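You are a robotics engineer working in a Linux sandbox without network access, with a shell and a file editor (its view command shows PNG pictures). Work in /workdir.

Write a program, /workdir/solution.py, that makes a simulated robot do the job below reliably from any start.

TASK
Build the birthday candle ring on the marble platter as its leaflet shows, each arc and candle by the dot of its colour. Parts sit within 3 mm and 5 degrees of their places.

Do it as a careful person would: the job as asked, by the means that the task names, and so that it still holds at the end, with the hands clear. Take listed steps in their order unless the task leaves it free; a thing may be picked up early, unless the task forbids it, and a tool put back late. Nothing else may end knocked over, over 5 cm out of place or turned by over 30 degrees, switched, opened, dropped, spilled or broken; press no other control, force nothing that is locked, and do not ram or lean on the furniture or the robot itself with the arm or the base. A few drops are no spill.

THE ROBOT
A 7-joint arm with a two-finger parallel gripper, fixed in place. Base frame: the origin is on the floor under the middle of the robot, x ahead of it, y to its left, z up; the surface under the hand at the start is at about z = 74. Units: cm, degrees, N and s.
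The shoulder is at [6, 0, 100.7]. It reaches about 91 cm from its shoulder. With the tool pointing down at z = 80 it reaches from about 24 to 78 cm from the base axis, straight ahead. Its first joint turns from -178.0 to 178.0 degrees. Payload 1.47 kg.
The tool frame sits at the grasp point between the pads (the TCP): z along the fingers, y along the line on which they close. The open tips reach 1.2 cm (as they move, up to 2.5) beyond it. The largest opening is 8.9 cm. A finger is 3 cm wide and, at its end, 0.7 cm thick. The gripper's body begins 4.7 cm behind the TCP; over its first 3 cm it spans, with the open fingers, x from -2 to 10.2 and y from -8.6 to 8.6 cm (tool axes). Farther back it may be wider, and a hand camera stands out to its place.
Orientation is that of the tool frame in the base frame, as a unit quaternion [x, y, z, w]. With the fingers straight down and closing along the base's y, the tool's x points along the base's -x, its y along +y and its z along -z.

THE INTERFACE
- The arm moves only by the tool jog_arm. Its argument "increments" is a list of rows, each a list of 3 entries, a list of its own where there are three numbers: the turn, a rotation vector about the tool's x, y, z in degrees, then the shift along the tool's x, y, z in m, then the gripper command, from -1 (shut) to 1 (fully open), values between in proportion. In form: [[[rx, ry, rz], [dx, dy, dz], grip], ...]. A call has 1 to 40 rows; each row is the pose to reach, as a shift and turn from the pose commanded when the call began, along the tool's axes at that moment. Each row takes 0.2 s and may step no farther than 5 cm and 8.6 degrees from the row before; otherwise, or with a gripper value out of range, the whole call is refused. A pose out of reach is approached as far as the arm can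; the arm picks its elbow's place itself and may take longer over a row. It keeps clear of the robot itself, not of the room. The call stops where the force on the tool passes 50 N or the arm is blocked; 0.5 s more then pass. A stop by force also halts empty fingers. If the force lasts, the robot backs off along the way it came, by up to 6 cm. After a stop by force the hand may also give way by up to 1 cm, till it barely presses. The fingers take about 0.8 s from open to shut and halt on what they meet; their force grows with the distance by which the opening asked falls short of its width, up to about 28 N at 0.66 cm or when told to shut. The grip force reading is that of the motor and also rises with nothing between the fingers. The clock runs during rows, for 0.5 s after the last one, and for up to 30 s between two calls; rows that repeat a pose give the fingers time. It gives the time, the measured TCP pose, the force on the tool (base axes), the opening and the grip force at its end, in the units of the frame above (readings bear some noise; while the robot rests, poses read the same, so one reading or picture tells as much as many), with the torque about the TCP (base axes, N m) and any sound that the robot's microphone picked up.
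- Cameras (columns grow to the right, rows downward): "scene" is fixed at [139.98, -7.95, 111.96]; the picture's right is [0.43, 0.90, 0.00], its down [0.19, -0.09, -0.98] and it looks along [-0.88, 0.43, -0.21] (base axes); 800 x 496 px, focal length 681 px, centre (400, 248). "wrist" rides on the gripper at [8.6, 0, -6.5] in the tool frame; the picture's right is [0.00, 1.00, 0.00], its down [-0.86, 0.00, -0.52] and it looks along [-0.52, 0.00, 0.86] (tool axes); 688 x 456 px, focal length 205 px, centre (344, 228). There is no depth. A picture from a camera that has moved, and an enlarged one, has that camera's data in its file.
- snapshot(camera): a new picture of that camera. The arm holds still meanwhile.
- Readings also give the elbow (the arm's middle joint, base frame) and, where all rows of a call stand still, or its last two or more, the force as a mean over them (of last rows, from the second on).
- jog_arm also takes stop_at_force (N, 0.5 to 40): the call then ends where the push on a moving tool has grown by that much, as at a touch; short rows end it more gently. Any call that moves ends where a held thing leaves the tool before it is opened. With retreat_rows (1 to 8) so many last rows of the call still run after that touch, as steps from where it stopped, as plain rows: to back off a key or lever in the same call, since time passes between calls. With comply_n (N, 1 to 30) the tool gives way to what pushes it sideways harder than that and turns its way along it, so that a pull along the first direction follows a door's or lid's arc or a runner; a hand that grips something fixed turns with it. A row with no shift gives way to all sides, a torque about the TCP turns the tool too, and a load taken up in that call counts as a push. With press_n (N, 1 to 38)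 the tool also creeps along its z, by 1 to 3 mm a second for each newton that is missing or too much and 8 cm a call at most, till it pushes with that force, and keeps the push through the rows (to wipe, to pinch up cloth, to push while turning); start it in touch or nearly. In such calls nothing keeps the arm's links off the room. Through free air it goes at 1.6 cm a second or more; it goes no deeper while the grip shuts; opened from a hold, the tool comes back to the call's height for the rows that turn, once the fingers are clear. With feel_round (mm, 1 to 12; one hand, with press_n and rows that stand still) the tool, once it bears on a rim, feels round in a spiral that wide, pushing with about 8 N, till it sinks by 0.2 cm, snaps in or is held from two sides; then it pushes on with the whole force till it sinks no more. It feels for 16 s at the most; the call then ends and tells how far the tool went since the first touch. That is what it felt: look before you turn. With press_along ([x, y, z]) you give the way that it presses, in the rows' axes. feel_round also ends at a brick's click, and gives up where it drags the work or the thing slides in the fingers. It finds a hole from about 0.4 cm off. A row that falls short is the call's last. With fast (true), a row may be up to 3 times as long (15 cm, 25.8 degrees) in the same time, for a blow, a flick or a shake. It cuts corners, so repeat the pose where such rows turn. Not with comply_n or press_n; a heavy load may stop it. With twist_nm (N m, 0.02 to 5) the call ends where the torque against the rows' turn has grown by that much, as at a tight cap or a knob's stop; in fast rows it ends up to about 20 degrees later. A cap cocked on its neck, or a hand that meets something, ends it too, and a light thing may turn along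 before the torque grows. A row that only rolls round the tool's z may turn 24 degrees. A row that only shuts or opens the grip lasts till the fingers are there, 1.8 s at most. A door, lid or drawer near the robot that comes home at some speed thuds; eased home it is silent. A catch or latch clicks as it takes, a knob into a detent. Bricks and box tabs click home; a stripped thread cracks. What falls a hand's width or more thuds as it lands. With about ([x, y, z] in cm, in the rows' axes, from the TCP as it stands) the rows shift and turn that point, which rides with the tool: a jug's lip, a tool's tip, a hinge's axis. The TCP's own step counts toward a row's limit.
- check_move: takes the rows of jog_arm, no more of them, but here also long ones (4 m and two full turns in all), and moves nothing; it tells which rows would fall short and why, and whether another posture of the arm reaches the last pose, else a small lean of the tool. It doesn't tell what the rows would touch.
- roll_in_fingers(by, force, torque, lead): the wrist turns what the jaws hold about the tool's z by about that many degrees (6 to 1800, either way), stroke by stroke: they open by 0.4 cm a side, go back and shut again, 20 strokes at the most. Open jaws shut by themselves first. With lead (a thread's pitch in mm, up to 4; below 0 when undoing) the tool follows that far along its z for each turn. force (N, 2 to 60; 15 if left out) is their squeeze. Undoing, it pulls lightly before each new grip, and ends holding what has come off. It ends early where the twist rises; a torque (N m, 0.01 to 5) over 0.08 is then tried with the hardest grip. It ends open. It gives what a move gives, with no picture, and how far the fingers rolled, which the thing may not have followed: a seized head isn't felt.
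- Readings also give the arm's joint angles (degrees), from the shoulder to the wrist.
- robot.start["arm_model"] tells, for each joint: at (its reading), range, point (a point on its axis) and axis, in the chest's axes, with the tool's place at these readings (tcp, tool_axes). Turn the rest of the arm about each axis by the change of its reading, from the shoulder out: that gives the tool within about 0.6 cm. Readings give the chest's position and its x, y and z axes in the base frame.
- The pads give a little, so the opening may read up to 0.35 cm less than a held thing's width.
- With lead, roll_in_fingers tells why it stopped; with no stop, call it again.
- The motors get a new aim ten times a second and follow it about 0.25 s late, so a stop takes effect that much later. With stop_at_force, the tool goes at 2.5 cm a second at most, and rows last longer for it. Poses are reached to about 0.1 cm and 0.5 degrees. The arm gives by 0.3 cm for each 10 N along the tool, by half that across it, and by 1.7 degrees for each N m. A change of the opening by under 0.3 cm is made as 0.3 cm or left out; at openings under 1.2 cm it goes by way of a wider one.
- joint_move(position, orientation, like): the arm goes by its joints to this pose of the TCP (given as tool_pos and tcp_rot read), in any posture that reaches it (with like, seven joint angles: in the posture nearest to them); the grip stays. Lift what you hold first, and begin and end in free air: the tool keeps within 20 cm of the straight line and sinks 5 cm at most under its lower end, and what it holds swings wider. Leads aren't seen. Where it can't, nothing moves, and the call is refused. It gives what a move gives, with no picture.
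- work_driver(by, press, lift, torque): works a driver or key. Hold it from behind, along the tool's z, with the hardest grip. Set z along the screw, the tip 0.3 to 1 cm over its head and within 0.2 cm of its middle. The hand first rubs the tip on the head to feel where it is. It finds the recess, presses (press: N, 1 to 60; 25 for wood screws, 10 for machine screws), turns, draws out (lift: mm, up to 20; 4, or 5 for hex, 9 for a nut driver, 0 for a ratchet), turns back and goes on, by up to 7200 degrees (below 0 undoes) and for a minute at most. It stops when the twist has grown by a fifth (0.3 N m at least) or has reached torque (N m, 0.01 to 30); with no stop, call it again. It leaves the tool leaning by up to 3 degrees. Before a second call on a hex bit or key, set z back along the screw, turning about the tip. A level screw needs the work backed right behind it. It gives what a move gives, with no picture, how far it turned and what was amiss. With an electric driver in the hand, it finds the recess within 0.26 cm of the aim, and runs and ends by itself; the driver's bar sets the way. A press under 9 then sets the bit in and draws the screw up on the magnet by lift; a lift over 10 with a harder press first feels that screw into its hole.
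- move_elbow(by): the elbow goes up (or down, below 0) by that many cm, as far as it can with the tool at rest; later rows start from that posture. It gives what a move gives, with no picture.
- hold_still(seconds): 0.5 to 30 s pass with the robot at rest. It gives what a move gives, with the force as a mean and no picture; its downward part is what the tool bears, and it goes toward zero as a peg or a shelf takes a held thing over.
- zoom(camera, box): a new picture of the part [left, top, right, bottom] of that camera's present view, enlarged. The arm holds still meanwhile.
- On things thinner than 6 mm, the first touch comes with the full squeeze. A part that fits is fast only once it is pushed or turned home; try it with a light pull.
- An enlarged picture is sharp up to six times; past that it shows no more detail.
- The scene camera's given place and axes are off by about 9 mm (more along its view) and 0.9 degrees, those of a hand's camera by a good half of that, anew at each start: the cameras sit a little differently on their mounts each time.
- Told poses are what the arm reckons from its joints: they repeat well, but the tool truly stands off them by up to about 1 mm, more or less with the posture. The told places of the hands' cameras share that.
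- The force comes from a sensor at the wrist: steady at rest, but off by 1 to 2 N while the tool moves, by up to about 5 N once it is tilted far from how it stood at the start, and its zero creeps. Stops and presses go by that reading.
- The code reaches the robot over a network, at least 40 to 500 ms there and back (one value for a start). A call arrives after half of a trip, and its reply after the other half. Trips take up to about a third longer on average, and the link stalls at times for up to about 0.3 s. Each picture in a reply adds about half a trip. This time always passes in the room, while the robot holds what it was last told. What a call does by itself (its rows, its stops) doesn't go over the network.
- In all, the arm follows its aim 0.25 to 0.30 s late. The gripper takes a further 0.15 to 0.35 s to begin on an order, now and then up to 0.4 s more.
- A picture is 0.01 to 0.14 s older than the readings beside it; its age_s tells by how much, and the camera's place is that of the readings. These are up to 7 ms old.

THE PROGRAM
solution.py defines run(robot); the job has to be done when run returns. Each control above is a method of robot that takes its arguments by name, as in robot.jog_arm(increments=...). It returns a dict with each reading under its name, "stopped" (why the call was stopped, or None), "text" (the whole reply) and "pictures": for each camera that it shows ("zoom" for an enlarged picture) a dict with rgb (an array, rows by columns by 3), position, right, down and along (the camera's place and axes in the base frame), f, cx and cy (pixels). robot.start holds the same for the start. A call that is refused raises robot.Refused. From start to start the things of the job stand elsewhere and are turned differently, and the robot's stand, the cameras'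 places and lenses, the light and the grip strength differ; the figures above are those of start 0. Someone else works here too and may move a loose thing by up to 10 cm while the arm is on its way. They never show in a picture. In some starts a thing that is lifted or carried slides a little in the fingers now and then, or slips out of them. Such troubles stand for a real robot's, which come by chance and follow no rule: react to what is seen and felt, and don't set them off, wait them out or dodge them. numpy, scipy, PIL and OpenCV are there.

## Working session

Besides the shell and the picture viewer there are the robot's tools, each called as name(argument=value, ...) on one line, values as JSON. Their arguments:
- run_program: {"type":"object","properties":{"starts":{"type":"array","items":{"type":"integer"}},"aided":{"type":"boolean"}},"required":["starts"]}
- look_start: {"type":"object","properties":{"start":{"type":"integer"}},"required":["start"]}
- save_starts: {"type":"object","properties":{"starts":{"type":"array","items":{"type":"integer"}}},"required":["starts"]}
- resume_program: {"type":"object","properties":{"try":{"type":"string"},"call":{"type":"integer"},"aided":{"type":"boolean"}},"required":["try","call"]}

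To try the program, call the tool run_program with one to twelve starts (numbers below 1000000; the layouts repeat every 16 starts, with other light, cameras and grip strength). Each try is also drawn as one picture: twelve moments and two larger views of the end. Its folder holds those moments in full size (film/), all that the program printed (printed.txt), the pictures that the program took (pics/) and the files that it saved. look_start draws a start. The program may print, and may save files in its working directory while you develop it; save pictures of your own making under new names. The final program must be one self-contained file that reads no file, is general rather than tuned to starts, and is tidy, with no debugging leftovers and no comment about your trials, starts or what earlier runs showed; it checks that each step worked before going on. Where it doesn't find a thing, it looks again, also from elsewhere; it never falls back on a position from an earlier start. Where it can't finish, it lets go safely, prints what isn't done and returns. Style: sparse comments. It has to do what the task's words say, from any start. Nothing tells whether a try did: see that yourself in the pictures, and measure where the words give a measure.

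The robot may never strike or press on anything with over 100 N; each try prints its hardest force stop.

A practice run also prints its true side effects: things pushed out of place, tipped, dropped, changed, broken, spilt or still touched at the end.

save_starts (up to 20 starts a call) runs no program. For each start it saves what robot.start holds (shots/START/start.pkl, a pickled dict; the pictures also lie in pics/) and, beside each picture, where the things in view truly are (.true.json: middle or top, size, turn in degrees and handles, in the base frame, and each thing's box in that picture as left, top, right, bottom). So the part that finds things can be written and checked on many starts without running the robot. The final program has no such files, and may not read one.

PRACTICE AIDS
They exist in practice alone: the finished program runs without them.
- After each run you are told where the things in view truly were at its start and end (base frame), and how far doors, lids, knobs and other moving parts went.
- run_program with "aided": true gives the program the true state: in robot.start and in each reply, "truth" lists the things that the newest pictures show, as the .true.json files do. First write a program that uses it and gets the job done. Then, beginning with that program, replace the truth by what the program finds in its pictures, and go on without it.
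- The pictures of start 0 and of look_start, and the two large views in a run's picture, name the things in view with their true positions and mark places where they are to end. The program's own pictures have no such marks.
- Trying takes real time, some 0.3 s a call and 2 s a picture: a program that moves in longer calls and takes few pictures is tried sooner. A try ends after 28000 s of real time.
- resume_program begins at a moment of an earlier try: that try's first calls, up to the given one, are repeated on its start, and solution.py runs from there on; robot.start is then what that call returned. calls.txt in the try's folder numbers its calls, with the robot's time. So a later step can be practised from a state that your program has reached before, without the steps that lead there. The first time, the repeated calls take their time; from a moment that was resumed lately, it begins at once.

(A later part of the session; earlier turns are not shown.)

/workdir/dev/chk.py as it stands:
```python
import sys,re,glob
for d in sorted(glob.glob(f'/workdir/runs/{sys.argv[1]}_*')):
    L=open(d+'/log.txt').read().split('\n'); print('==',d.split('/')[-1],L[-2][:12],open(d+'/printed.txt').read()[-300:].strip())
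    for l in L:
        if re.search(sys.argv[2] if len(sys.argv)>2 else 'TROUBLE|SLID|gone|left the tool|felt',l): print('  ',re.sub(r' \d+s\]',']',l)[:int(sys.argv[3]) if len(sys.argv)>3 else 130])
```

```bash
cd /workdir && cat src/g_job.py
```

```text
# ---------------------------------------------------------------- the job

STEPS = ([("arc", colour) for colour in COLOURS] + [("stem", None), ("hat", None)]
         + [("cup", colour) for colour in COLOURS] + [("candle", colour) for colour in COLOURS])
HOSTS = {"hat": "stem", "cup": "arc", "candle": "cup"}
SEARCH_ORDER = ("arc", "hat", "candle", "cup", "stem")
REST_TILTS = {"arc": 0, "hat": 50, "candle": 90, "cup": 63, "stem": 75}
# Where the camera looks from: azimuth beside the platter's, distance from the shoulder, height, lean.
SURVEY = ((33, 42, 30, 33), (0, 42, 30, 33), (-33, 42, 30, 33), (-40, 58, 33, 28), (-14, 60, 33, 28),
          (12, 60, 33, 28), (36, 58, 33, 28), (20, 50, 35, 55), (5, 50, 35, 55), (-10, 50, 35, 55))


def paint_of(step):
    return {"stem": "cream", "hat": "red", "cup": "yellow"}.get(step[0], step[1])


def name_of(step):
    return f"{step[0]} by the {step[1]} dot" if step[1] else f"toadstool {step[0]}"


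def misplacement(thing, pose):
    """How far the thing is shifted and turned from the pose."""
    turned = norm(turn_vector(inverse(pose) @ thing.pose))
    if thing.kind != "arc":
        turned = angle_between(pose[:3, 2], thing.pose[:3, 2])
    return norm(thing.middle - thing.at(pose).middle), turned


class Builder:
    def __init__(self, robot):
        self.robot, self.arm, self.world = robot, Arm(robot), World()
        self.lenses = {"wrist": Lens(), "scene": Lens()}
        self.views, self.vacated = [], []
        self.held = self.site = self.in_hand = None
        self.failures = collections.Counter()

    # ------------------------------------------------------------ looking

    def view(self, picture, camera):
        return View(picture, self.lenses[camera], self.arm.gap, None if camera == "wrist" else self.arm.pose)

    def wide_view(self):
        return self.view(self.robot.snapshot(camera="wrist")["pictures"]["wrist"], "wrist")

    def close_view(self, points, margin, camera="wrist"):
        whole = self.view(self.robot.start["pictures"][camera], camera)
        if camera == "wrist":
            whole.told = self.arm.pose @ MOUNT
        pixels = whole.project((points[:, None] + margin * np.vstack([np.eye(3), -np.eye(3)])).reshape(-1, 3))
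        low = np.clip(pixels.min(0), 0, whole.size - 40)
        high = np.clip(pixels.max(0), low + 40, whole.size)
        reply = self.robot.zoom(camera=camera, box=[int(edge) for edge in (*low, *high)])
        return self.view(reply["pictures"]["zoom"], camera)

    def overlook(self, heading, radius, height, lean):
        rotation = pointing_down(heading, lean)
        eye = SHOULDER * (1, 1, 0) + polar(heading, radius, self.world.level + height)
        try:
            self.travel(frame(eye - rotation @ MOUNT[:3, 3], rotation), 17)
        except Trouble:
            log("no overlook", heading, radius)
            return None
        return self.wide_view()

    def circle(self, thing, distance, twists=(-80, 0, 80), margin=1.5):
        """Close views of the thing from several sides."""
        views, heading = [], azimuth(thing.middle)
        for twist in twists:
            for back, lean in itertools.product(distance + np.array([0, 4, 8]), (0, 15, 30, 42)):
                rotation = turn(polar(heading - 90, lean)) @ pointing_down(heading + twist)
                pose = frame(thing.middle - back * rotation[:, 2], rotation)
                if (effort(pose, self.world.centre) < np.inf and min(self.world.hand_room(pose, FULL_GAP)) > 1.6
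                        and self.arm.can_follow(self.route(self.arm.aim, pose))):
                    self.travel(pose)
                    views.append(self.close_view(thing.skin, margin))
                    break
        return views

    def find_platter(self):
        """Looks round until the dots on the hub are seen, and notes roughly where it is."""
        first = azimuth(self.world.centre if self.world.platter else self.arm.pose[:3, 3])
        for aside in (0, 15, 40, -15, -40, -80, 80):
            view = self.overlook(np.clip(first + aside, -100, 100), 46, 38, 30)
            dots = find_dots(view, self.world.level + HUB_TOP) if view else None
            if dots is not None:
                self.world.set_platter(*platter_from(dots))
                return
        raise Trouble("the platter is not to be seen")

    def locate_platter(self, views):
        """Places the platter by its dots; the first time, that also calibrates the hand camera."""
        lens = self.lenses["wrist"]
        first_time = lens.white is None
        sightings = [(view, find_dots(view, self.world.level + HUB_TOP)) for view in views]
        sightings = [(view, view.project(dots)) for view, dots in sightings if dots is not None]
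        if len(sightings) < (6 if first_time else 2):
            raise Trouble("the platter's dots were not seen often enough")
        pose, angles, errors = calibrate(lens, sightings, first_time)
        log("platter", pose, errors, lens.offset)
        if np.sort(errors)[-2] > 0.2:
            raise Trouble("the platter moved while it was looked at")
        self.world.set_platter(pose, angles)
        if first_time:
            lens.white = table_white(views, self.world.centre)
            for view in views:
                view.forget_colours()

    def survey(self):
        """Looks over the table from many sides and notes where everything is."""
        world = self.world
        self.arm.opening = FULL_GAP
        close_ups = []
        if self.lenses["wrist"].white is None:
            self.find_platter()
            close_ups = self.circle(world.platter[1], 17, (-100, 100, 0), 3)
        heading = azimuth(world.centre)
        views = [view for view in (self.overlook(heading + aside, *rest) for aside, *rest in SURVEY) if view]
        self.locate_platter(close_ups + views)
        keep("survey", views=views, things=world.things)
        leaflets = [thing for thing in world.fixtures if thing.kind == "leaflet"]
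        leaflet = find_leaflet(views, world.centre)
        world.fixtures = [leaflet] if leaflet else leaflets
        world.seated = {step: thing for step, thing in world.seated.items() if self.sits_well(step, views)}
        search = Search(views, world.centre, 46, world.built + world.fixtures)
        rack = search.find("rack", "wood")
        world.fixtures += [rack] if rack else []
        missing = sorted((step for step in STEPS if step not in world.seated), key=lambda s: SEARCH_ORDER.index(s[0]))
        found = [search.find(step[0], paint_of(step)) for step in missing]
        world.loose = [thing for thing in found if thing]
        for step, thing in itertools.product(missing, list(world.loose)):
            shift, turned = misplacement(thing, world.seat(step))
            if (thing.kind, thing.paint) == (step[0], paint_of(step)) and shift < 0.22 and turned < 4:
                world.seated[step] = thing.at(world.seat(step))
                world.loose.remove(thing)
        self.views = views
        if self.lenses["scene"].white is None:
            self.calibrate_scene()

    def calibrate_scene(self):
        world = self.world
        view = self.close_view(world.centre + polar(np.arange(0, 360, 30), 22, 4), 5, "scene")
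        view.lens.white = table_white([view], world.centre)
        align_roughly(view, world.things)
        score = align(view, world.things, [], (2, 2, 2, 1.5, 1.5, 1.5), 1.2)
        log("scene", score, view.lens.offset)
        keep("scene", view=view, things=world.things)

    def sits_well(self, step, views):
        seated = self.world.seated[step]
        thing, others = seated.at(seated.pose), [other for other in self.world.things if other is not seated]
        score = fit([thing], best_views(thing, views, 6), others, (0.2, 0.2, 0.03, 2, 2, 2), 0.3)
        shift, turned = misplacement(thing, self.world.seat(step))
        log("sits", step, score, shift, turned)
        return score > 0.45 and shift < 0.3 and turned < 5

    # ------------------------------------------------------------ moving

    def route(self, start, end, height=7.0):
        """A way up, across at the least clear height, and down."""
        points = hand_skin(round(max(self.arm.opening, self.arm.gap), 1))[0][::3]
        if self.held:
            points = np.vstack([points, apply(self.in_hand, self.held.shape.skin)])
        across = [start] + sweep(start, end, 2.5 if self.held else 3.5)
        lowest = np.array([apply(pose, points)[:, 2].min() for pose in across]) - self.world.level
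        for top in np.arange(height, 20, 1.5):
            raised = [shifted(pose, Z * max(0.0, top - low)) for pose, low in zip(across, lowest)]
            if all(self.world.room(apply(pose, points)) > 1.5 for pose in raised):
                break
        way = [start, *raised, end]
        return [pose for a, b in zip(way, way[1:]) for pose in straight(a, b, 1.5 if a is start or b is end else 4.5)]

    def travel(self, end, height=7.0):
        way = self.route(self.arm.aim, end, height)
        if not self.arm.can_follow(way):
            self.arm.square_up()
            if not self.arm.can_follow(way):
                raise Trouble("a pose is out of reach")
        if not self.arm.follow(way + [end]):
            raise Trouble(self.arm.reply["stopped"] or "the arm fell short")
        log("joints", np.round(self.arm.reply["joint angles"]).astype(int), np.array(self.arm.reply["elbow"]), end[:3, 3])

    def back_off(self):
        """Lets go, low over whatever is below, and raises the hand."""
        arm = self.arm
        if self.held and self.still_holds():
            drop = self.held.at(arm.pose @ self.in_hand).skin[:, 2].min() - self.world.level
            arm.line(shifted(arm.aim, -Z * drop), 0.3, stop_at_force=3)
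        if arm.opening < arm.gap - 0.2 or arm.gap < 1:
            arm.grip(min(FULL_GAP, arm.gap + 1.2))
        self.held = None
        arm.line(shifted(arm.aim, Z * max(0.0, self.world.level + 18 - arm.aim[2, 3])))
        arm.square_up()

    # ------------------------------------------------------------ taking

    def examine(self, thing):
        """Makes sure of the pose of a part that is not standing, and of which end is which."""
        self.arm.opening = FULL_GAP
        views = self.circle(thing, 9) + best_views(thing, self.views, 2)
        others = [other for other in self.world.things if other is not thing]
        fits = [(fit([guess], views, others, ANY_WAY, 0.5), guess) for guess in (thing, turned_over(thing))]
        log("examined", *fits[0], *fits[1])
        score, best = max(fits, key=lambda pair: pair[0])
        if score < 0.4:
            raise Trouble("the part is not where it was seen")
        thing.pose = best.pose
        self.views = self.views + views[:-2]

    def choose(self, thing, targets):
        """The cheapest plan that the arm can follow, or None."""
        @functools.lru_cache(maxsize=None)
        def in_reach(numbers):
            pose = np.reshape(numbers, (4, 4))
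            return self.arm.can_follow(sweep(self.arm.aim, shifted(pose, Z * 9)) + straight(shifted(pose, Z * 9), pose, 2))

        for plan in plans(self.world, thing, targets)[:30]:
            if all(in_reach(tuple(pose.ravel())) for pose in (thing.pose @ plan.hold, plan.put)):
                return plan
        return None

    def resting_places(self, thing):
        """Poses on free parts of the table from which an awkwardly lying part is easier to take."""
        places = {}
        free = [spot for spot in self.vacated if self.world.room(spot + polar(np.arange(0, 360, 30), 3, 1)) > 2]
        for index, spot in enumerate(sorted(free, key=lambda spot: abs(norm(spot - SHOULDER) - 60))[:3]):
            rotation = turn(Z * (azimuth(spot) + 180)) @ turn(Y * REST_TILTS[thing.kind])
            lying = thing.at(frame(spot - rotation @ thing.shape.middle, rotation))
            places[index] = shifted(lying.pose, Z * (self.world.level - lying.skin[:, 2].min()))
        return places

    def look_again(self, thing):
        """From just above the part, makes sure that it and its neighbours are where they were seen."""
        others = [other for other in self.world.things if other is not thing]
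        before, view = thing.pose, self.close_view(thing.skin, 1.2)
        if settle(thing, self.world.level) is not ON_LEVEL:
            fit_at_rest(thing, [view] + best_views(thing, self.views, 4), others, self.world.level)
        score = fit([thing], [view], others, ON_LEVEL, 0.5)
        log("look", thing, score, thing.pose[:3, 3] - before[:3, 3])
        keep("look", view=view, thing=thing, others=others)
        if score < 0.42 or misplacement(thing, before)[0] > 0.6:
            raise Trouble("the part is not where it was seen")
        neighbours = [other for other in self.world.loose + self.world.fixtures
                      if other is not thing and other.distance(thing.middle) < 16]
        view = self.wide_view() if neighbours and sum(self.failures.values()) < 6 else None
        for other in neighbours if view else []:
            edges = gather_edges([other], [view], self.world.things, 0.3)
            if edges and edges.rim.sum() > 25 and edges.painted[edges.rim].mean() < 0.25:
                log("gone", other, edges.painted[edges.rim].mean())
                keep("gone", view=view, thing=other, others=others)
                raise Trouble("something next to the part has been moved")

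    def still_holds(self):
        return abs(self.arm.gap - self.site.width + 0.1) < 0.45

    def take(self, thing, plan):
        arm = self.arm
        arm.opening = plan.opening
        grasp = thing.pose @ plan.hold
        tips = apply(grasp, hand_skin(round(plan.opening, 1))[0])[:, 2].min()
        rise = Z * max(4.0, thing.skin[:, 2].max() + 2.0 - tips)
        self.travel(shifted(grasp, rise), 13)
        self.look_again(thing)
        grasp = thing.pose @ plan.hold
        if not (arm.line(shifted(grasp, rise - Z * 1.1)) and arm.line(grasp, 0.4, stop_at_force=5)):
            raise Trouble("the fingers met something on their way down")
        log("at grasp", inverse(grasp) @ arm.pose, arm.force)
        arm.grip(0.0)
        self.held, self.site, self.in_hand = thing, plan.site, inverse(arm.pose) @ thing.pose
        log("gap", arm.gap, arm.force)
        if not self.still_holds():
            raise Trouble("the fingers did not close on the part")
        self.world.loose.remove(thing)
        if abs(thing.skin[:, 2].min() - self.world.level) < 0.2:
            self.vacated.append(np.append(thing.middle[:2], self.world.level))
        if thing.kind != "arc":
            self.in_hand = centred(self.in_hand, plan.site.height)
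        view = self.close_view(apply(arm.pose @ self.in_hand, thing.shape.skin), 0.8)
        thing.pose = view.tool @ self.in_hand
        keep("gripped", view=view, thing=thing, others=self.world.things)
        score = fit([thing], [view], self.world.things, (0.1, 0.1, FIXED, FIXED, FIXED, 3 if thing.kind == "arc" else FIXED), 0.2)
        log("gripped", score, inverse(view.tool) @ thing.pose @ inverse(self.in_hand))
        self.in_hand = inverse(view.tool) @ thing.pose

    # ------------------------------------------------------------ fitting

    def check_hold(self):
        """Measures how the part sits in the fingers now, with the scene camera for the depth."""
        thing, world = self.held, self.world
        if not self.still_holds():
            raise Trouble("the part slipped out of the fingers")
        skin = apply(self.arm.pose @ self.in_hand, thing.shape.skin)
        view = self.close_view(skin, 0.8)
        thing.pose = view.tool @ self.in_hand
        side = self.close_view(skin - Z, 5, "scene")
        aligned = align(side, world.built, world.loose + [thing], (0.2, 0.2) + (FIXED,) * 4, 0.3)
        keep("hold", view=view, side=side, thing=thing, others=self.world.things)
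        edges = gather_edges([thing], [view], self.world.things, 0.1)
        free = thing.at(thing.pose)
        fit([free], [view, side], self.world.things, (0.5, 0.05, 0.5, 0.5, 10, 0.5), 0.8, view.tool)
        score = agreement(gather_edges([free], [view], self.world.things, 0.1))
        log("hold", self.arm.gap, aligned, "wrist", agreement(edges), score, "side", *[agreement(gather_edges([t], [side], self.world.things, 0.1)) for t in (thing, free)], inverse(view.tool) @ free.pose @ inverse(self.in_hand))
        if score > agreement(edges) + 0.1:
            log("SLID")
            self.in_hand = inverse(view.tool) @ free.pose

    def find_seat(self, step):
        """Measures the seat from where the hand is now."""
        world = self.world
        others = world.things + [self.held.at(self.arm.pose @ self.in_hand)]
        view, before = self.wide_view(), world.centre
        score = fit(world.built, [view], others, (0.5, 0.5, FIXED, FIXED, FIXED, 3), 0.5)
        log("platter", score, world.centre - before)
        keep("seat", view=view, others=others)
        if score < 0.4:
            raise Trouble("the platter is not where it was seen")
        seat = world.seat(step)
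        if step[0] in ("cup", "candle"):
            host = world.seated[HOSTS[step[0]], step[1]]
            seen = host.at(host.pose)
            view = self.close_view(seat[None, :3, 3] + Z, 3.0)
            score = fit([seen], [view], [other for other in others if other is not host], (0.05, 0.05) + (FIXED,) * 4, 0.2)
            log("host", score, seen.middle - host.middle)
            seat = shifted(seat, seen.middle - host.middle)
        return seat

    def tool_for(self, target, like):
        """The pose of the tool nearest to `like` that has the held part at the target."""
        part = inverse(target) @ like @ self.in_hand
        spin = 0 if self.held.kind == "arc" else bearing(turn(swing(part[:3, 2], Z)) @ part[:3, 0])
        return target @ frame(rotation=turn(Z * spin)) @ inverse(self.in_hand)

    def insert(self, step, put):
        arm, depth = self.arm, JOINT_DEPTHS[step[0]]
        self.travel(shifted(put, Z * (depth + 1.6)))
        for attempt in range(3):
            seat = self.find_seat(step)
            self.check_hold()
            put = self.tool_for(seat, put)
            if not arm.line(shifted(put, Z * (depth + 0.3)), 0.7):
                raise Trouble("the part met something over its seat")
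            arm.line(shifted(put, -Z * 0.3), 0.15, stop_at_force=8)
            log("pushed", arm.pose[:3, 3] - put[:3, 3], arm.force)
            if 0.18 < arm.pose[2, 3] - put[2, 3] < depth + (0.3 if attempt else -0.1):
                arm.follow([arm.aim] * 2, press_n=12, feel_round=4, press_along=(-arm.aim[2, :3]).tolist())
                arm.aim = arm.pose
                log("felt", arm.pose[:3, 3] - put[:3, 3], arm.force)
            if arm.pose[2, 3] - put[2, 3] <= 0.18:
                return
            arm.line(shifted(arm.aim, Z * (put[2, 3] + depth + 1.6 - arm.aim[2, 3])), 0.7)
        raise Trouble("the part does not go into its seat")

    def release(self):
        arm, thing = self.arm, self.held
        thing.pose = arm.pose @ self.in_hand
        self.held = None
        arm.opening = arm.gap + 0.9
        arm.follow([arm.pose] * 3)
        tips = apply(arm.pose, hand_skin(round(arm.opening, 1))[0])[:, 2].min()
        if not arm.line(shifted(arm.aim, Z * max(4.0, thing.skin[:, 2].max() + 2.5 - tips)), 1.0):
            raise Trouble("the hand did not come clear")

    def carry_out(self, steps):
        """Does one of the steps, which all take the same sort of part."""
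        world = self.world
        parts = [thing for thing in world.loose if (thing.kind, thing.paint) == (steps[0][0], paint_of(steps[0]))]
        if not parts:
            raise Trouble("the part is not to be seen")
        seats = {step: world.seat(step) for step in steps}
        for thing in sorted(parts, key=lambda part: -part.tilt - norm(part.middle - SHOULDER)):
            if thing.tilt > 25:
                self.examine(thing)
            plan = self.choose(thing, seats) or self.choose(thing, self.resting_places(thing))
            if plan:
                break
        else:
            raise Trouble("the part cannot be gripped where it is")
        log("PLAN", thing, plan.target, plan.cost, plan.opening, *[np.array([norm(tilt_and_twist(p)[0]), tilt_and_twist(p)[1]]).round() for p in (thing.pose @ plan.hold, plan.put)])
        self.take(thing, plan)
        if plan.target not in seats:
            self.travel(shifted(plan.put, Z * 1.5))
            self.back_off()
            self.survey()
            return
        self.insert(plan.target, plan.put)
        self.release()
        world.seated[plan.target] = thing.at(world.seat(plan.target))
        if not self.sits_well(plan.target, [self.close_view(thing.skin, 1.0)]):
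            raise Trouble("the part does not sit as it should")

    def next_steps(self):
        """The first open step, or all open cups, since these may go in any order."""
        seated = self.world.seated
        ready = [step for step in STEPS if step not in seated and self.failures[step] < 5
                 and (step[0] not in HOSTS or (HOSTS[step[0]], step[1]) in seated)]
        return [step for step in ready if step == ready[0] or step[0] == ready[0][0] == "cup"]

    def build(self):
        reasons, known, checked = {}, False, False
        for _ in range(70):
            steps = self.next_steps() if known else []
            if checked and not steps or self.failures["survey"] >= 5:
                break
            try:
                if steps:
                    checked = False
                    self.carry_out(steps)
                else:
                    self.back_off()
                    self.survey()
                    known = checked = True
            except (Trouble, self.robot.Refused) as trouble:
                key = steps[0] if steps else "survey"
                log("TROUBLE", key, trouble)
                self.failures[key] += 1
                reasons[key], known = trouble, False
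        self.back_off()
        for step in STEPS:
            if step not in self.world.seated:
                print(f"Not done: {name_of(step)} ({reasons.get(step, reasons.get('survey', 'it has no seat yet'))}).")


def run(robot):
    Builder(robot).build()
```

```bash
cd /workdir && ls runs | tail -20 && python3 dev/chk.py 008
```

```text
005_start10
005_start11
005_start12
005_start13
005_start14
005_start15
005_start16
005_start2
005_start4
005_start5
005_start6
006_start3
007_start1
007_start10
008_start12
008_start13
008_start15
008_start2
008_start3
008_start5
== 008_start12 [405 42s] sq dot (the platter's dots were not seen often enough).
Not done: candle by the red dot (the platter's dots were not seen often enough).
Not done: candle by the blue dot (the platter's dots were not seen often enough).
Not done: candle by the green dot (the platter's dots were not seen often enough).
   [70] SLID
   [93] felt [-0.02,-0.03,-0.02] [0.14,-1.67,6.37]
   [114] felt [0.02,-0.14,-0.01] [-0.73,-0.93,7.16]
   [126] TROUBLE ('arc', 'green') the fingers did not close on the part
   [245] TROUBLE ('cup', 'yellow') the part is not where it was seen
   [277] TROUBLE survey the platter's dots were not seen often enough
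   [309] TROUBLE survey the platter's dots were not seen often enough
   [340] TROUBLE survey the platter's dots were not seen often enough
   [372] TROUBLE survey the platter's dots were not seen often enough
   [403] TROUBLE survey the platter's dots were not seen often enough
== 008_start13 [668 153s] f Not done: toadstool stem (the part cannot be gripped where it is).
Not done: toadstool hat (it has no seat yet).
   [56] TROUBLE ('arc', 'yellow') the part is not to be seen
   [105] felt [0.0,-0.3,0.89] [1.2,0.57,6.84]
   [109] SLID
   [112] felt [0.21,0.39,1.06] [0.46,0.6,6.88]
   [116] SLID
   [119] felt [-0.18,0.49,0.97] [0.81,0.35,6.95]
   [120] TROUBLE ('arc', 'yellow') the part does not go into its seat
   [192] felt [-0.08,-0.02,-0.06] [-1.08,0.44,5.88]
   [213] felt [-0.07,0.05,-0.13] [-0.5,2.21,6.27]
   [252] TROUBLE ('stem', None) the part cannot be gripped where it is
   [300] TROUBLE ('stem', None) the part cannot be gripped where it is
   [348] TROUBLE ('stem', None) the part cannot be gripped where it is
   [396] TROUBLE ('stem', None) the part cannot be gripped where it is
   [444] TROUBLE ('stem', None) the part cannot be gripped where it is
== 008_start15 [637 66s] sq 
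   [93] felt [-0.02,-0.1,-0.04] [-1.09,-1.75,4.99]
   [140] TROUBLE ('arc', 'blue') the part cannot be gripped where it is
   [204] STOP stopped in row 8: the held thing left the tool; the commanded pose is now the measured one [0.8,0.1,-0.1]
   [204] TROUBLE ('arc', 'green') stopped in row 8: the held thing left the tool; the commanded pose is now the measured one
   [272] SLID
   [409] SLID
   [430] SLID
   [451] SLID
   [509] TROUBLE survey the platter's dots were not seen often enough
   [541] TROUBLE survey the platter's dots were not seen often enough
   [572] TROUBLE survey the platter's dots were not seen often enough
   [604] TROUBLE survey the platter's dots were not seen often enough
   [635] TROUBLE survey the platter's dots were not seen often enough
== 008_start2 [439 42s] sq dot (the platter's dots were not seen often enough).
Not done: candle by the red dot (the platter's dots were not seen often enough).
Not done: candle by the blue dot (the platter's dots were not seen often enough).
Not done: candle by the green dot (the platter's dots were not seen often enough).
   [91] SLID
   [141] TROUBLE ('arc', 'blue') the part cannot be gripped where it is
   [188] SLID
   [228] SLID
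   [279] TROUBLE ('cup', 'yellow') the part is not where it was seen
   [311] TROUBLE survey the platter's dots were not seen often enough
   [343] TROUBLE survey the platter's dots were not seen often enough
   [374] TROUBLE survey the platter's dots were not seen often enough
   [406] TROUBLE survey the platter's dots were not seen often enough
   [437] TROUBLE survey the platter's dots were not seen often enough
== 008_start3 [508 44s] TR 
   [93] felt [-0.02,-0.04,-0.06] [0.47,-1.69,6.29]
   [140] felt [-0.0,-0.13,-0.03] [-0.16,-2.16,5.08]
   [158] SLID
   [265] felt [0.01,-0.04,-0.13] [-0.19,-2.09,6.11]
   [384] TROUBLE survey the platter's dots were not seen often enough
   [415] TROUBLE survey the platter's dots were not seen often enough
   [446] TROUBLE survey the platter's dots were not seen often enough
   [477] TROUBLE survey the platter's dots were not seen often enough
   [508] TROUBLE survey the platter's dots were not seen often enough
== 008_start5 [517 47s] sq 
   [134] felt [0.0,-0.12,0.07] [0.77,-2.3,5.2]
   [352] SLID
   [389] TROUBLE survey the platter's dots were not seen often enough
   [421] TROUBLE survey the platter's dots were not seen often enough
   [452] TROUBLE survey the platter's dots were not seen often enough
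   [484] TROUBLE survey the platter's dots were not seen often enough
   [515] TROUBLE survey the platter's dots were not seen often enough
```

```bash
cd /workdir && ls runs/008_start12 && head -60 runs/008_start12/log.txt | cut -c1-170; cat dev/u.py
```

```text
calls.txt
events.pkl
film
film.png
log.txt
pics
printed.txt
solution.py
[3 1s] joints [56,-33,16,148,16,35,-12] [-1.79,-8.99,128.02] [18.38,39.99,102.08]
[7 1s] joints [34,10,31,112,-6,60,104] [12.09,7.5,128.9] [27.99,45.31,93.6]
[9 1s] check would fall short: row 26, 27, 28, 29 (row 26: the arm would meet the robot's body; short by 0.0 cm and 77.0 degrees; another posture of the arm reaches the l
[10 1s] check would fall short: row 28, 29, 30, 31 (row 28: the arm would meet the robot's body; short by 0.1 cm and 65.0 degrees; another posture of the arm reaches the 
[11 1s] check would fall short: row 29, 30, 31, 32, 33 (row 29: the arm would meet the robot's body; short by 0.0 cm and 51.0 degrees; another posture of the arm reaches 
[12 1s] check would fall short: row 31, 32 (row 31: joint 7 at its end (1 is at the shoulder); short by 0.1 cm and 30.0 degrees; another posture of the arm reaches the la
[13 1s] check would fall short: row 26, 27, 28, 29 (row 26: the arm would meet the robot's body; short by 0.0 cm and 78.0 degrees; another posture of the arm reaches the 
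[14 1s] check would fall short: row 28, 29, 30, 31 (row 28: the arm would meet the robot's body; short by 0.0 cm and 65.0 degrees; another posture of the arm reaches the 
[15 1s] check would fall short: row 29, 30, 31, 32, 33 (row 29: the arm would meet the robot's body; short by 0.1 cm and 56.0 degrees; another posture of the arm reaches 
[16 1s] check would fall short: row 31, 32, 33, 34, 35 (row 31: joint 7 at its end (1 is at the shoulder); short by 0.0 cm and 40.0 degrees; another posture of the arm re
[17 1s] check would fall short: row 26, 27, 28, 29 (row 26: the arm would meet the robot's body; short by 0.1 cm and 78.0 degrees; another posture of the arm reaches the 
[18 1s] check would fall short: row 28, 29, 30, 31 (row 28: the arm would meet the robot's body; short by 0.1 cm and 65.0 degrees; another posture of the arm reaches the 
[19 1s] check would fall short: row 29, 30, 31, 32, 33 (row 29: the arm would meet the robot's body; short by 0.1 cm and 59.0 degrees; another posture of the arm reaches 
[20 1s] check would fall short: row 31, 32, 33, 34, 35 (row 31: the arm would meet the robot's body; short by 0.1 cm and 42.0 degrees; another posture of the arm reaches 
[23 1s] joints [27,10,39,112,-8,60,6] [12.79,7.2,128.8] [27.99,45.31,93.6]
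[26 1s] joints [64,-40,40,162,55,25,-39] [-3.89,-12.7,125.81] [1.3,38.09,93.88]
[29 1s] joints [40,-37,32,164,45,20,-32] [-6.61,-6.79,126.78] [22.8,34.51,93.88]
[32 1s] joints [13,-35,24,164,36,18,-25] [-6.89,-0.91,127.49] [38.89,19.79,93.88]
[35 1s] joints [-10,-4,34,131,6,24,-4] [8.6,2.5,130.2] [54.87,21.81,97.24]
[38 1s] joints [3,0,47,127,0,25,0] [9.4,3.99,130.02] [41.64,42.56,97.24]
[41 1s] joints [18,0,58,127,0,25,0] [7.4,5.1,130.02] [19.38,53.88,97.24]
[44 1s] joints [31,-9,68,131,19,25,-14] [1.0,2.71,129.89] [-3.34,52.69,97.24]
[47 1s] joints [108,-10,-20,155,16,-22,-15] [7.69,0.5,130.39] [11.23,50.17,98.26]
[50 1s] joints [97,-10,-23,155,18,-22,-17] [8.01,-0.02,130.42] [24.03,47.1,98.26]
[53 1s] joints [87,-10,-27,155,20,-22,-19] [8.29,-0.8,130.4] [35.61,40.83,98.26]
[54 2s] platter [28.18,45.51,73.99]r[0.0,0.0,134.5] [0.01,0.01,0.01,0.02,0.03,0.01] [0.16,0.06,0.79]r[0.7,0.2,0.1]
[54 3s] leaflet 229 [16.5,72.83,87.24] -0.98 37.48
[54 6s] found <wood rack [47.52,42.99,73.99] t0.0 b-110> 0.96
[54 6s] found <yellow arc [6.66,25.82,73.99] t0.0 b45> 0.90
[54 7s] found <red arc [6.16,41.4,73.99] t0.0 b42> 0.97
[54 8s] found <blue arc [1.54,32.7,73.99] t0.0 b30> 0.99
[54 9s] found <green arc [2.76,49.43,73.99] t0.0 b38> 1.00
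[54 9s] found <red hat [28.04,30.09,73.99] t0.0 b163> 1.01
[54 10s] found <yellow candle [50.37,47.45,74.59] t0.4 b173> 0.98
[54 10s] found <red candle [50.32,38.28,74.59] t0.2 b-159> 0.97
[54 10s] found <blue candle [50.33,42.87,74.59] t0.2 b-165> 1.01
[54 11s] found <green candle [50.31,33.68,74.59] t0.1 b-135> 0.97
[54 11s] found <yellow cup [35.95,61.9,73.99] t0.0 b66> 0.98
[54 11s] found <yellow cup [46.62,70.18,73.99] t0.0 b56> 0.97
[54 12s] found <yellow cup [46.63,70.19,73.99] t0.0 b52> 0.97
[54 12s] found <yellow cup [46.62,70.18,73.99] t0.0 b62> 0.97
[54 12s] found <cream stem [36.19,28.99,73.99] t0.0 b165> 0.89
[55 13s] scene 0.75 [0.4,-0.57,-1.64]r[-0.5,-0.4,0.4]
[57 14s] PLAN <yellow arc [6.66,25.82,73.99] t0.0 b45> ('arc', 'yellow') 3.96 5.89 [0.0,-70.0] [0.0,-3.0]
[59 14s] joints [38,-19,60,156,28,38,49] [-2.51,-0.89,129.21] [3.49,32.73,81.63]
[60 14s] look <yellow arc [6.7,25.78,73.99] t0.0 b45> 0.89 [0.04,-0.04,0.0]
[63 14s] at grasp [-0.0,-0.04,-0.04]r[0.0,-0.1,-0.2] [-0.2,-0.1,0.3]
[64 14s] gap 4.35 [-0.19,-0.06,0.34]
[65 14s] gripped 0.91 [0.04,-0.1,-0.0]r[-0.0,-0.0,-0.0]
[67 14s] joints [28,24,47,119,-24,47,20] [17.48,10.61,126.09] [21.06,48.17,83.23]
[68 14s] platter 0.85 [-0.02,-0.03,0.0]
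[70 14s] hold 4.33 0.66 wrist 0.37 0.88 side 0.22 0.89 [-0.15,-0.04,0.08]r[-0.3,-2.6,-1.6]
[70 14s] SLID
[72 14s] STOP stopped in row 18: the force on the tool changed by as much as was asked; the commanded pose now lies on the row's line, as far along as the tool got [-0.2,
[72 14s] pushed [-0.01,0.06,0.02] [-0.2,-0.3,1.0]
[75 14s] sits ('arc', 'yellow') 0.87 0.05 0.63
[77 15s] PLAN <red arc [6.16,41.4,73.99] t0.0 b42> ('arc', 'red') 3.71 5.89 [0.0,73.0] [0.0,58.0]
[79 15s] joints [30,30,60,122,-36,47,-48] [18.4,12.3,124.8] [8.78,48.53,81.63]
[80 15s] look <red arc [6.21,41.36,73.99] t0.0 b42> 0.82 [0.06,-0.04,0.0]
[83 15s] at grasp [0.05,-0.02,0.0]r[0.1,-0.2,0.0] [-0.2,-0.5,0.3]
import numpy as np, json, glob, cv2
from PIL import Image
from scipy.spatial.transform import Rotation as Ro
from scipy.optimize import least_squares
from scipy import ndimage as ndi
np.set_printoptions(precision=3,suppress=True,linewidth=160)
def load(f):
    f=f.replace('.png','').replace('.json','')
    d=json.load(open(f+'.json')); d['rgb']=np.array(Image.open(f+'.png').convert('RGB'))
    d['c']=np.array(d['position']); d['C']=Ro.from_matrix(np.array([d['right'],d['down'],d['along']]).T).as_matrix(); d['name']=f.split('/')[-1]
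    return d
def cam(d,m):
    return d['c']+d['C']@m[:3], d['C']@Ro.from_rotvec(m[3:6]).as_matrix()
def proj(d,m,P):
    c,C=cam(d,m); q=(np.atleast_2d(P)-c)@C
    return q[:,:2]/q[:,2:]*d['f']+[d['cx']-.5,d['cy']-.5]
def back(d,m,uv,z):
    c,C=cam(d,m); uv=np.atleast_2d(uv); r=np.c_[(uv-[d['cx']-.5,d['cy']-.5])/d['f'],np.ones(len(uv))]@C.T
    return c+r*((z-c[2])/r[:,2])[:,None]
def ortho(d,m,o,ex,ey,w,h,s):
    X,Y=np.meshgrid(np.arange(-w*s,w*s)/s,-np.arange(-h*s,h*s)/s)
    P=np.array(o)+X[...,None]*np.array(ex)+Y[...,None]*np.array(ey)
    uv=proj(d,m,P.reshape(-1,3)).reshape(X.shape+(2,)).astype(np.float32)
    return cv2.remap(d['rgb'],uv[...,0],uv[...,1],cv2.INTER_CUBIC)
def grid(im,w,h,s,step=1,x0=0,y0=0):
    im=im.copy(); o=im.copy()
    for x in np.arange(np.ceil((x0-w)/step)*step,x0+w,step):
        u=int(round((x-x0+w)*s)); cv2.line(im,(u,0),(u,im.shape[0]),(0,255,255),1); cv2.putText(o,f'{x:g}',(u+2,12),0,.4,(0,0,255)); cv2.putText(im,f'{x:g}',(u+2,12),0,.4,(0,0,255))
    for y in np.arange(np.ceil((y0-h)/step)*step,y0+h,step):
        v=int(round((h-(y-y0))*s)); cv2.line(im,(0,v),(im.shape[1],v),(0,255,255),1); cv2.putText(o,f'{y:g}',(2,v-2),0,.4,(0,0,255)); cv2.putText(im,f'{y:g}',(2,v-2),0,.4,(0,0,255))
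    return cv2.addWeighted(im,.35,o,.65,0)
def save(im,n='a'): Image.fromarray(im).save(f'/workdir/v/{n}.png')
def rz(a): return Ro.from_euler('z',a,degrees=True).as_matrix()
def truth(s):
    T={}
    for c in ('scene','wrist'):
        for t in json.load(open(f'/workdir/shots/{s%16}/pics/000_{c}.true.json'))['things']:
            T[(t['name'],tuple(t['centre']))]=t
    return list(T.values())
SURVEYS=(1,2,4,5,6,10,11,12,13,14,15,16)
```

```bash
cd /workdir && python3 dev/chk.py 008 'hold |SLID' 120 | cut -c1-120 | grep -v "Not done" | head -110
```

```text
== 008_start12 [405 42s] sq dot (the platter's dots were not seen often enough).
   [70] hold 4.33 0.66 wrist 0.37 0.88 side 0.22 0.89 [-0.15,-0.04,0.08]r[-0.3,-2.6,-1.6]
   [70] SLID
   [90] hold 4.35 0.60 wrist 0.93 0.93 side 0.68 0.70 [0.01,0.0,-0.0]r[0.0,-0.2,-0.1]
   [111] hold 4.35 0.60 wrist 0.92 0.93 side 0.83 0.82 [0.01,-0.0,0.01]r[0.0,-0.1,-0.1]
   [174] hold 4.35 0.61 wrist 0.78 0.73 side 0.57 0.83 [-0.0,0.03,0.01]r[-0.1,-0.3,-0.3]
   [194] hold 2.76 0.71 wrist 0.67 0.69 side 0.29 0.37 [0.02,0.0,-0.04]r[0.1,0.3,-0.0]
   [214] hold 4.84 0.66 wrist 0.74 0.73 side 0.76 0.82 [0.02,-0.0,-0.01]r[-0.0,0.2,-0.0]
   [235] hold 1.55 0.69 wrist 0.89 0.88 side 0.73 0.78 [0.03,-0.0,0.02]r[-0.0,-0.7,-0.0]
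   [102] hold 4.31 0.83 wrist 0.41 0.18 side 0.32 0.56 [-0.49,0.0,-0.09]r[-0.1,-1.6,0.0]
   [109] hold 4.31 0.83 wrist 0.28 0.47 side 0.25 0.61 [0.24,-0.01,-0.17]r[-0.2,-6.1,-0.1]
   [109] SLID
   [116] hold 4.31 0.82 wrist 0.30 0.46 side 0.40 0.69 [0.15,-0.01,-0.08]r[-0.2,-4.1,-0.1]
   [116] SLID
   [169] hold 4.36 0.85 wrist 0.92 0.89 side 0.66 0.85 [0.02,-0.01,-0.03]r[0.0,-0.2,0.1]
   [189] hold 4.36 0.80 wrist 0.95 0.94 side 0.85 0.87 [0.0,0.0,-0.0]r[0.0,0.0,-0.0]
   [210] hold 4.36 0.82 wrist 0.87 0.79 side 0.37 0.80 [0.03,0.06,-0.13]r[-0.0,0.6,-0.0]
   [231] hold 4.36 0.75 wrist 0.68 0.72 side 0.82 0.97 [-0.04,0.0,0.04]r[0.0,0.1,-0.0]
   [491] hold 1.61 0.82 wrist 0.71 0.71 side 0.48 0.56 [0.02,-0.0,-0.04]r[-0.0,0.3,0.0]
   [511] hold 1.61 0.85 wrist 0.73 0.76 side 0.53 0.70 [0.01,-0.01,-0.03]r[0.0,0.4,-0.0]
   [531] hold 1.52 0.82 wrist 0.69 0.73 side 0.66 0.67 [0.01,0.01,-0.03]r[-0.0,0.1,0.0]
   [551] hold 1.52 0.84 wrist 0.75 0.76 side 0.71 0.76 [-0.02,-0.0,-0.01]r[0.0,0.7,-0.0]
   [571] hold 1.21 0.83 wrist 0.74 0.83 side 0.78 0.93 [0.01,-0.0,-0.03]r[0.2,-0.8,0.0]
   [591] hold 1.17 0.75 wrist 0.68 0.67 side 0.73 0.94 [0.07,-0.0,0.0]r[0.1,-0.4,0.0]
   [611] hold 1.17 0.78 wrist 0.70 0.72 side 0.75 0.94 [0.13,-0.01,-0.01]r[0.2,-1.4,0.0]
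   [631] hold 1.17 0.73 wrist 0.75 0.73 side 0.90 0.95 [0.06,0.0,0.01]r[-0.0,-0.4,0.0]
== 008_start15 [637 66s] sq 
   [70] hold 4.31 0.81 wrist 0.94 0.91 side 0.74 0.94 [0.01,-0.01,-0.04]r[-0.1,-0.0,0.0]
   [90] hold 4.36 0.79 wrist 0.91 0.92 side 0.89 0.93 [-0.02,0.0,0.02]r[0.0,0.2,-0.0]
   [187] hold 4.36 0.90 wrist 0.92 0.92 side 0.90 0.95 [-0.01,-0.01,-0.01]r[-0.1,0.1,0.0]
   [252] hold 4.36 0.79 wrist 0.79 0.73 side 0.67 0.91 [0.04,0.02,-0.0]r[-0.1,-0.2,-0.1]
   [272] hold 0.79 0.80 wrist 0.72 0.83 side 0.74 0.94 [0.04,0.0,-0.03]r[-0.1,0.2,-0.0]
   [272] SLID
   [292] hold 4.84 0.82 wrist 0.77 0.78 side 0.82 0.89 [0.03,0.01,-0.01]r[0.0,-0.5,0.0]
   [325] hold 1.61 0.80 wrist 0.89 0.83 side 0.36 0.88 [-0.09,0.0,0.09]r[-0.0,0.1,-0.0]
   [346] hold 1.61 0.76 wrist 0.83 0.85 side 0.58 0.71 [0.1,0.0,-0.04]r[-0.1,-0.8,-0.0]
   [367] hold 1.52 0.76 wrist 0.68 0.64 side 0.70 0.81 [0.05,-0.0,-0.04]r[0.0,-0.6,-0.0]
   [388] hold 1.52 0.74 wrist 0.83 0.54 side 0.74 0.36 [-0.13,0.0,-0.42]r[-0.0,2.2,0.0]
   [409] hold 1.17 0.79 wrist 0.66 0.78 side 0.22 0.93 [-0.03,0.02,-0.03]r[0.1,-0.8,0.0]
   [409] SLID
   [430] hold 1.17 0.74 wrist 0.74 0.85 side 0.87 0.91 [0.04,0.0,-0.04]r[-0.0,-0.6,0.0]
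   [430] SLID
   [451] hold 1.17 0.74 wrist 0.63 0.81 side 0.37 0.93 [0.04,0.01,-0.06]r[0.0,-1.3,0.0]
   [451] SLID
   [472] hold 1.17 0.75 wrist 0.85 0.86 side 0.76 0.94 [0.06,0.0,-0.05]r[-0.1,-0.3,0.0]
== 008_start2 [439 42s] sq dot (the platter's dots were not seen often enough).
   [71] hold 4.36 0.63 wrist 0.91 0.87 side 0.63 0.79 [-0.01,0.0,-0.04]r[-0.1,0.2,-0.0]
   [91] hold 4.36 0.54 wrist 0.45 0.87 side 0.21 0.48 [0.2,0.01,0.04]r[-0.1,-1.1,1.1]
   [91] SLID
   [188] hold 4.36 0.53 wrist 0.79 0.90 side 0.84 0.83 [-0.03,-0.02,0.05]r[-0.0,0.2,-0.1]
   [188] SLID
   [208] hold 4.36 0.60 wrist 0.65 0.67 side 0.42 0.44 [0.01,-0.01,0.01]r[0.1,0.1,0.2]
   [228] hold 2.76 0.59 wrist 0.58 0.71 side 0.15 0.33 [0.0,0.01,-0.06]r[0.1,0.2,0.0]
   [228] SLID
   [248] hold 4.92 0.50 wrist 0.71 0.75 side 0.36 0.45 [-0.04,0.01,0.05]r[-0.0,0.1,0.0]
   [269] hold 1.60 0.56 wrist 0.74 0.74 side 0.57 0.61 [-0.04,-0.01,0.02]r[0.0,0.4,0.0]
== 008_start3 [508 44s] TR 
   [70] hold 4.35 0.82 wrist 0.93 0.89 side 0.70 0.94 [-0.0,-0.02,-0.04]r[-0.1,-0.0,0.0]
   [90] hold 4.35 0.81 wrist 0.93 0.93 side 0.61 0.89 [0.0,-0.01,-0.05]r[-0.0,0.0,0.2]
   [111] hold 4.35 0.82 wrist 0.89 0.91 side 0.51 0.95 [-0.0,-0.01,-0.06]r[-0.1,0.3,0.1]
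   [131] hold 4.33 0.80 wrist 0.75 0.67 side 0.33 0.88 [-0.01,0.06,0.05]r[-0.3,-0.1,-0.3]
   [137] hold 4.33 0.80 wrist 0.75 0.59 side 0.21 0.87 [-0.04,0.08,0.08]r[-0.4,-0.1,-0.3]
   [158] hold 2.75 0.82 wrist 0.57 0.69 side 0.57 0.77 [0.0,-0.01,-0.05]r[-0.1,1.0,0.0]
   [158] SLID
   [178] hold 4.95 0.88 wrist 0.63 0.68 side 0.55 0.89 [0.06,-0.01,-0.05]r[0.0,-0.4,0.0]
   [199] hold 1.55 0.84 wrist 0.74 0.71 side 0.61 0.73 [-0.05,0.0,0.04]r[-0.0,0.4,-0.0]
   [220] hold 1.60 0.85 wrist 0.72 0.68 side 0.60 0.67 [0.02,-0.0,-0.01]r[0.0,-0.7,0.0]
   [241] hold 1.52 0.84 wrist 0.87 0.91 side 0.00 0.00 [0.05,-0.01,-0.07]r[-0.0,0.3,-0.0]
   [262] hold 1.55 0.79 wrist 0.65 0.68 side 0.44 0.56 [0.04,0.0,-0.04]r[0.0,-0.2,0.0]
   [284] hold 1.15 0.89 wrist 0.63 0.72 side 0.88 0.92 [0.02,0.01,0.11]r[-0.1,-0.4,-0.0]
   [305] hold 1.15 0.85 wrist 0.72 0.82 side 0.85 0.95 [0.02,-0.01,-0.05]r[-0.1,-0.5,-0.0]
   [326] hold 1.15 0.82 wrist 0.79 0.76 side 0.55 0.94 [0.11,-0.01,-0.02]r[0.0,-0.5,0.0]
   [347] hold 1.20 0.84 wrist 0.75 0.71 side 0.72 0.95 [0.09,0.01,0.05]r[-0.0,-0.6,-0.0]
== 008_start5 [517 47s] sq 
   [71] hold 4.36 0.81 wrist 0.92 0.87 side 0.61 0.94 [-0.0,-0.01,-0.05]r[-0.1,0.1,-0.0]
   [91] hold 4.36 0.85 wrist 0.92 0.89 side 0.78 0.90 [0.01,0.01,-0.03]r[-0.1,-0.0,-0.1]
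   [111] hold 4.36 0.84 wrist 0.92 0.90 side 0.90 0.95 [-0.01,-0.0,-0.0]r[-0.1,0.1,-0.1]
   [131] hold 4.36 0.81 wrist 0.55 0.59 side 0.64 0.94 [0.05,-0.03,0.03]r[0.1,-0.1,1.0]
   [152] hold 2.76 0.77 wrist 0.70 0.68 side 0.68 0.93 [-0.04,0.0,0.02]r[0.0,-0.2,0.0]
   [172] hold 5.01 0.80 wrist 0.81 0.81 side 0.64 0.85 [-0.01,0.0,0.05]r[0.0,-1.1,0.0]
   [205] hold 1.52 0.62 wrist 0.76 0.76 side 0.86 0.87 [0.0,-0.01,-0.0]r[-0.1,-0.1,0.1]
   [226] hold 1.60 0.80 wrist 0.72 0.69 side 0.63 0.76 [0.0,-0.0,0.02]r[0.0,-0.7,0.0]
   [247] hold 1.56 0.78 wrist 0.88 0.76 side 0.64 0.77 [0.01,-0.0,0.02]r[0.0,-0.9,-0.0]
   [268] hold 1.52 0.76 wrist 0.73 0.74 side 0.65 0.64 [0.0,-0.0,0.0]r[0.0,-0.2,-0.0]
   [289] hold 1.16 0.78 wrist 0.74 0.75 side 0.64 0.94 [-0.05,-0.0,-0.05]r[-0.1,0.0,0.0]
   [310] hold 1.16 0.80 wrist 0.78 0.81 side 0.89 0.91 [0.02,0.0,-0.03]r[0.1,-0.2,-0.0]
   [331] hold 1.16 0.80 wrist 0.81 0.83 side 0.93 0.94 [0.04,-0.01,0.01]r[-0.1,-0.4,-0.0]
   [352] hold 1.16 0.73 wrist 0.58 0.81 side 0.62 0.95 [-0.02,0.01,-0.02]r[-0.2,-0.4,0.0]
   [352] SLID
```

```bash
cd /workdir && grep -E "found|TROUBLE|gap|look|PLAN" runs/008_start12/log.txt | sed -n 15,80p | cut -c1-150; grep -m1 "check would" runs/008_start12/log.txt
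```

```text
[54 12s] found <cream stem [36.19,28.99,73.99] t0.0 b165> 0.89
[57 14s] PLAN <yellow arc [6.66,25.82,73.99] t0.0 b45> ('arc', 'yellow') 3.96 5.89 [0.0,-70.0] [0.0,-3.0]
[60 14s] look <yellow arc [6.7,25.78,73.99] t0.0 b45> 0.89 [0.04,-0.04,0.0]
[64 14s] gap 4.35 [-0.19,-0.06,0.34]
[77 15s] PLAN <red arc [6.16,41.4,73.99] t0.0 b42> ('arc', 'red') 3.71 5.89 [0.0,73.0] [0.0,58.0]
[80 15s] look <red arc [6.21,41.36,73.99] t0.0 b42> 0.82 [0.06,-0.04,0.0]
[84 15s] gap 4.35 [-0.29,0.06,0.25]
[98 16s] PLAN <blue arc [1.54,32.7,73.99] t0.0 b30> ('arc', 'blue') 3.50 5.89 [0.0,57.0] [0.0,-29.0]
[101 16s] look <blue arc [1.66,32.73,73.99] t0.0 b31> 0.88 [0.12,0.03,0.0]
[105 16s] gap 4.35 [-0.49,0.33,0.36]
[119 17s] PLAN <green arc [2.76,49.43,73.99] t0.0 b38> ('arc', 'green') 3.60 5.89 [0.0,-98.0] [0.0,69.0]
[122 17s] look <green arc [2.77,49.42,73.99] t0.0 b39> 0.87 [0.01,-0.01,0.0]
[126 17s] gap 0.00 [-0.08,0.29,0.01]
[126 17s] TROUBLE ('arc', 'green') the fingers did not close on the part
[159 22s] found <wood rack [47.52,42.98,73.98] t0.0 b-134> 0.97
[159 22s] found <green arc [-2.3,44.52,73.98] t0.0 b39> 1.02
[159 22s] found <red hat [28.03,30.1,73.98] t0.0 b-91> 0.99
[159 23s] found <yellow candle [50.37,47.49,74.58] t0.6 b-158> 0.98
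[159 23s] found <red candle [50.32,38.27,74.58] t0.2 b176> 0.95
[159 23s] found <blue candle [50.34,42.87,74.58] t0.3 b-179> 1.00
[159 24s] found <green candle [50.3,33.67,74.58] t0.0 b-154> 0.95
[159 24s] found <yellow cup [35.95,61.92,73.98] t0.0 b57> 0.99
[159 24s] found <yellow cup [46.62,70.2,73.98] t0.0 b58> 0.94
[159 27s] found <yellow cup [54.42,50.52,73.98] t0.0 b61> 0.93
[159 30s] found <yellow cup [46.62,70.2,73.98] t0.0 b62> 0.95
[159 30s] found <cream stem [36.19,28.97,73.98] t0.0 b145> 0.89
[161 30s] PLAN <green arc [-2.3,44.52,73.98] t0.0 b39> ('arc', 'green') 3.70 5.89 [0.0,-103.0] [0.0,68.0]
[164 30s] look <green arc [-2.31,44.55,73.98] t0.0 b39> 0.85 [-0.01,0.03,0.0]
[168 30s] gap 4.35 [-0.08,-0.02,0.07]
[181 32s] PLAN <cream stem [36.19,28.97,73.98] t0.0 b145> ('stem', None) 4.13 4.30 [0.0,-4.0] [0.0,2.0]
[184 32s] look <cream stem [36.17,28.95,73.98] t0.0 b-156> 0.90 [-0.02,-0.02,0.0]
[188 32s] gap 2.76 [-0.1,0.46,0.31]
[201 33s] PLAN <red hat [28.03,30.1,73.98] t0.0 b-91> ('hat', None) 1.96 6.48 [0.0,5.0] [0.0,-7.0]
[204 33s] look <red hat [28.01,30.05,73.98] t0.0 b-151> 0.75 [-0.03,-0.04,0.0]
[208 33s] gap 4.84 [-0.13,-0.04,0.27]
[221 37s] PLAN <yellow cup [46.62,70.2,73.98] t0.0 b62> ('cup', 'green') 10.48 3.10 [36.0,32.0] [36.0,-1.0]
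[224 37s] look <yellow cup [46.55,70.1,73.98] t0.0 b-12> 0.96 [-0.08,-0.1,-0.0]
[228 37s] gap 1.55 [-0.38,-1.13,-0.29]
[242 39s] PLAN <yellow cup [46.62,70.2,73.98] t0.0 b58> ('cup', 'blue') 8.45 3.10 [48.0,29.0] [48.0,5.0]
[245 39s] look <yellow cup [46.62,70.2,73.98] t0.0 b-112> 0.00 [0.0,0.0,-0.0]
[245 39s] TROUBLE ('cup', 'yellow') the part is not where it was seen
[277 40s] TROUBLE survey the platter's dots were not seen often enough
[309 40s] TROUBLE survey the platter's dots were not seen often enough
[340 41s] TROUBLE survey the platter's dots were not seen often enough
[372 41s] TROUBLE survey the platter's dots were not seen often enough
[403 42s] TROUBLE survey the platter's dots were not seen often enough
[9 1s] check would fall short: row 26, 27, 28, 29 (row 26: the arm would meet the robot's body; short by 0.0 cm and 77.0 degrees; another posture of the arm reaches the last pose)
```

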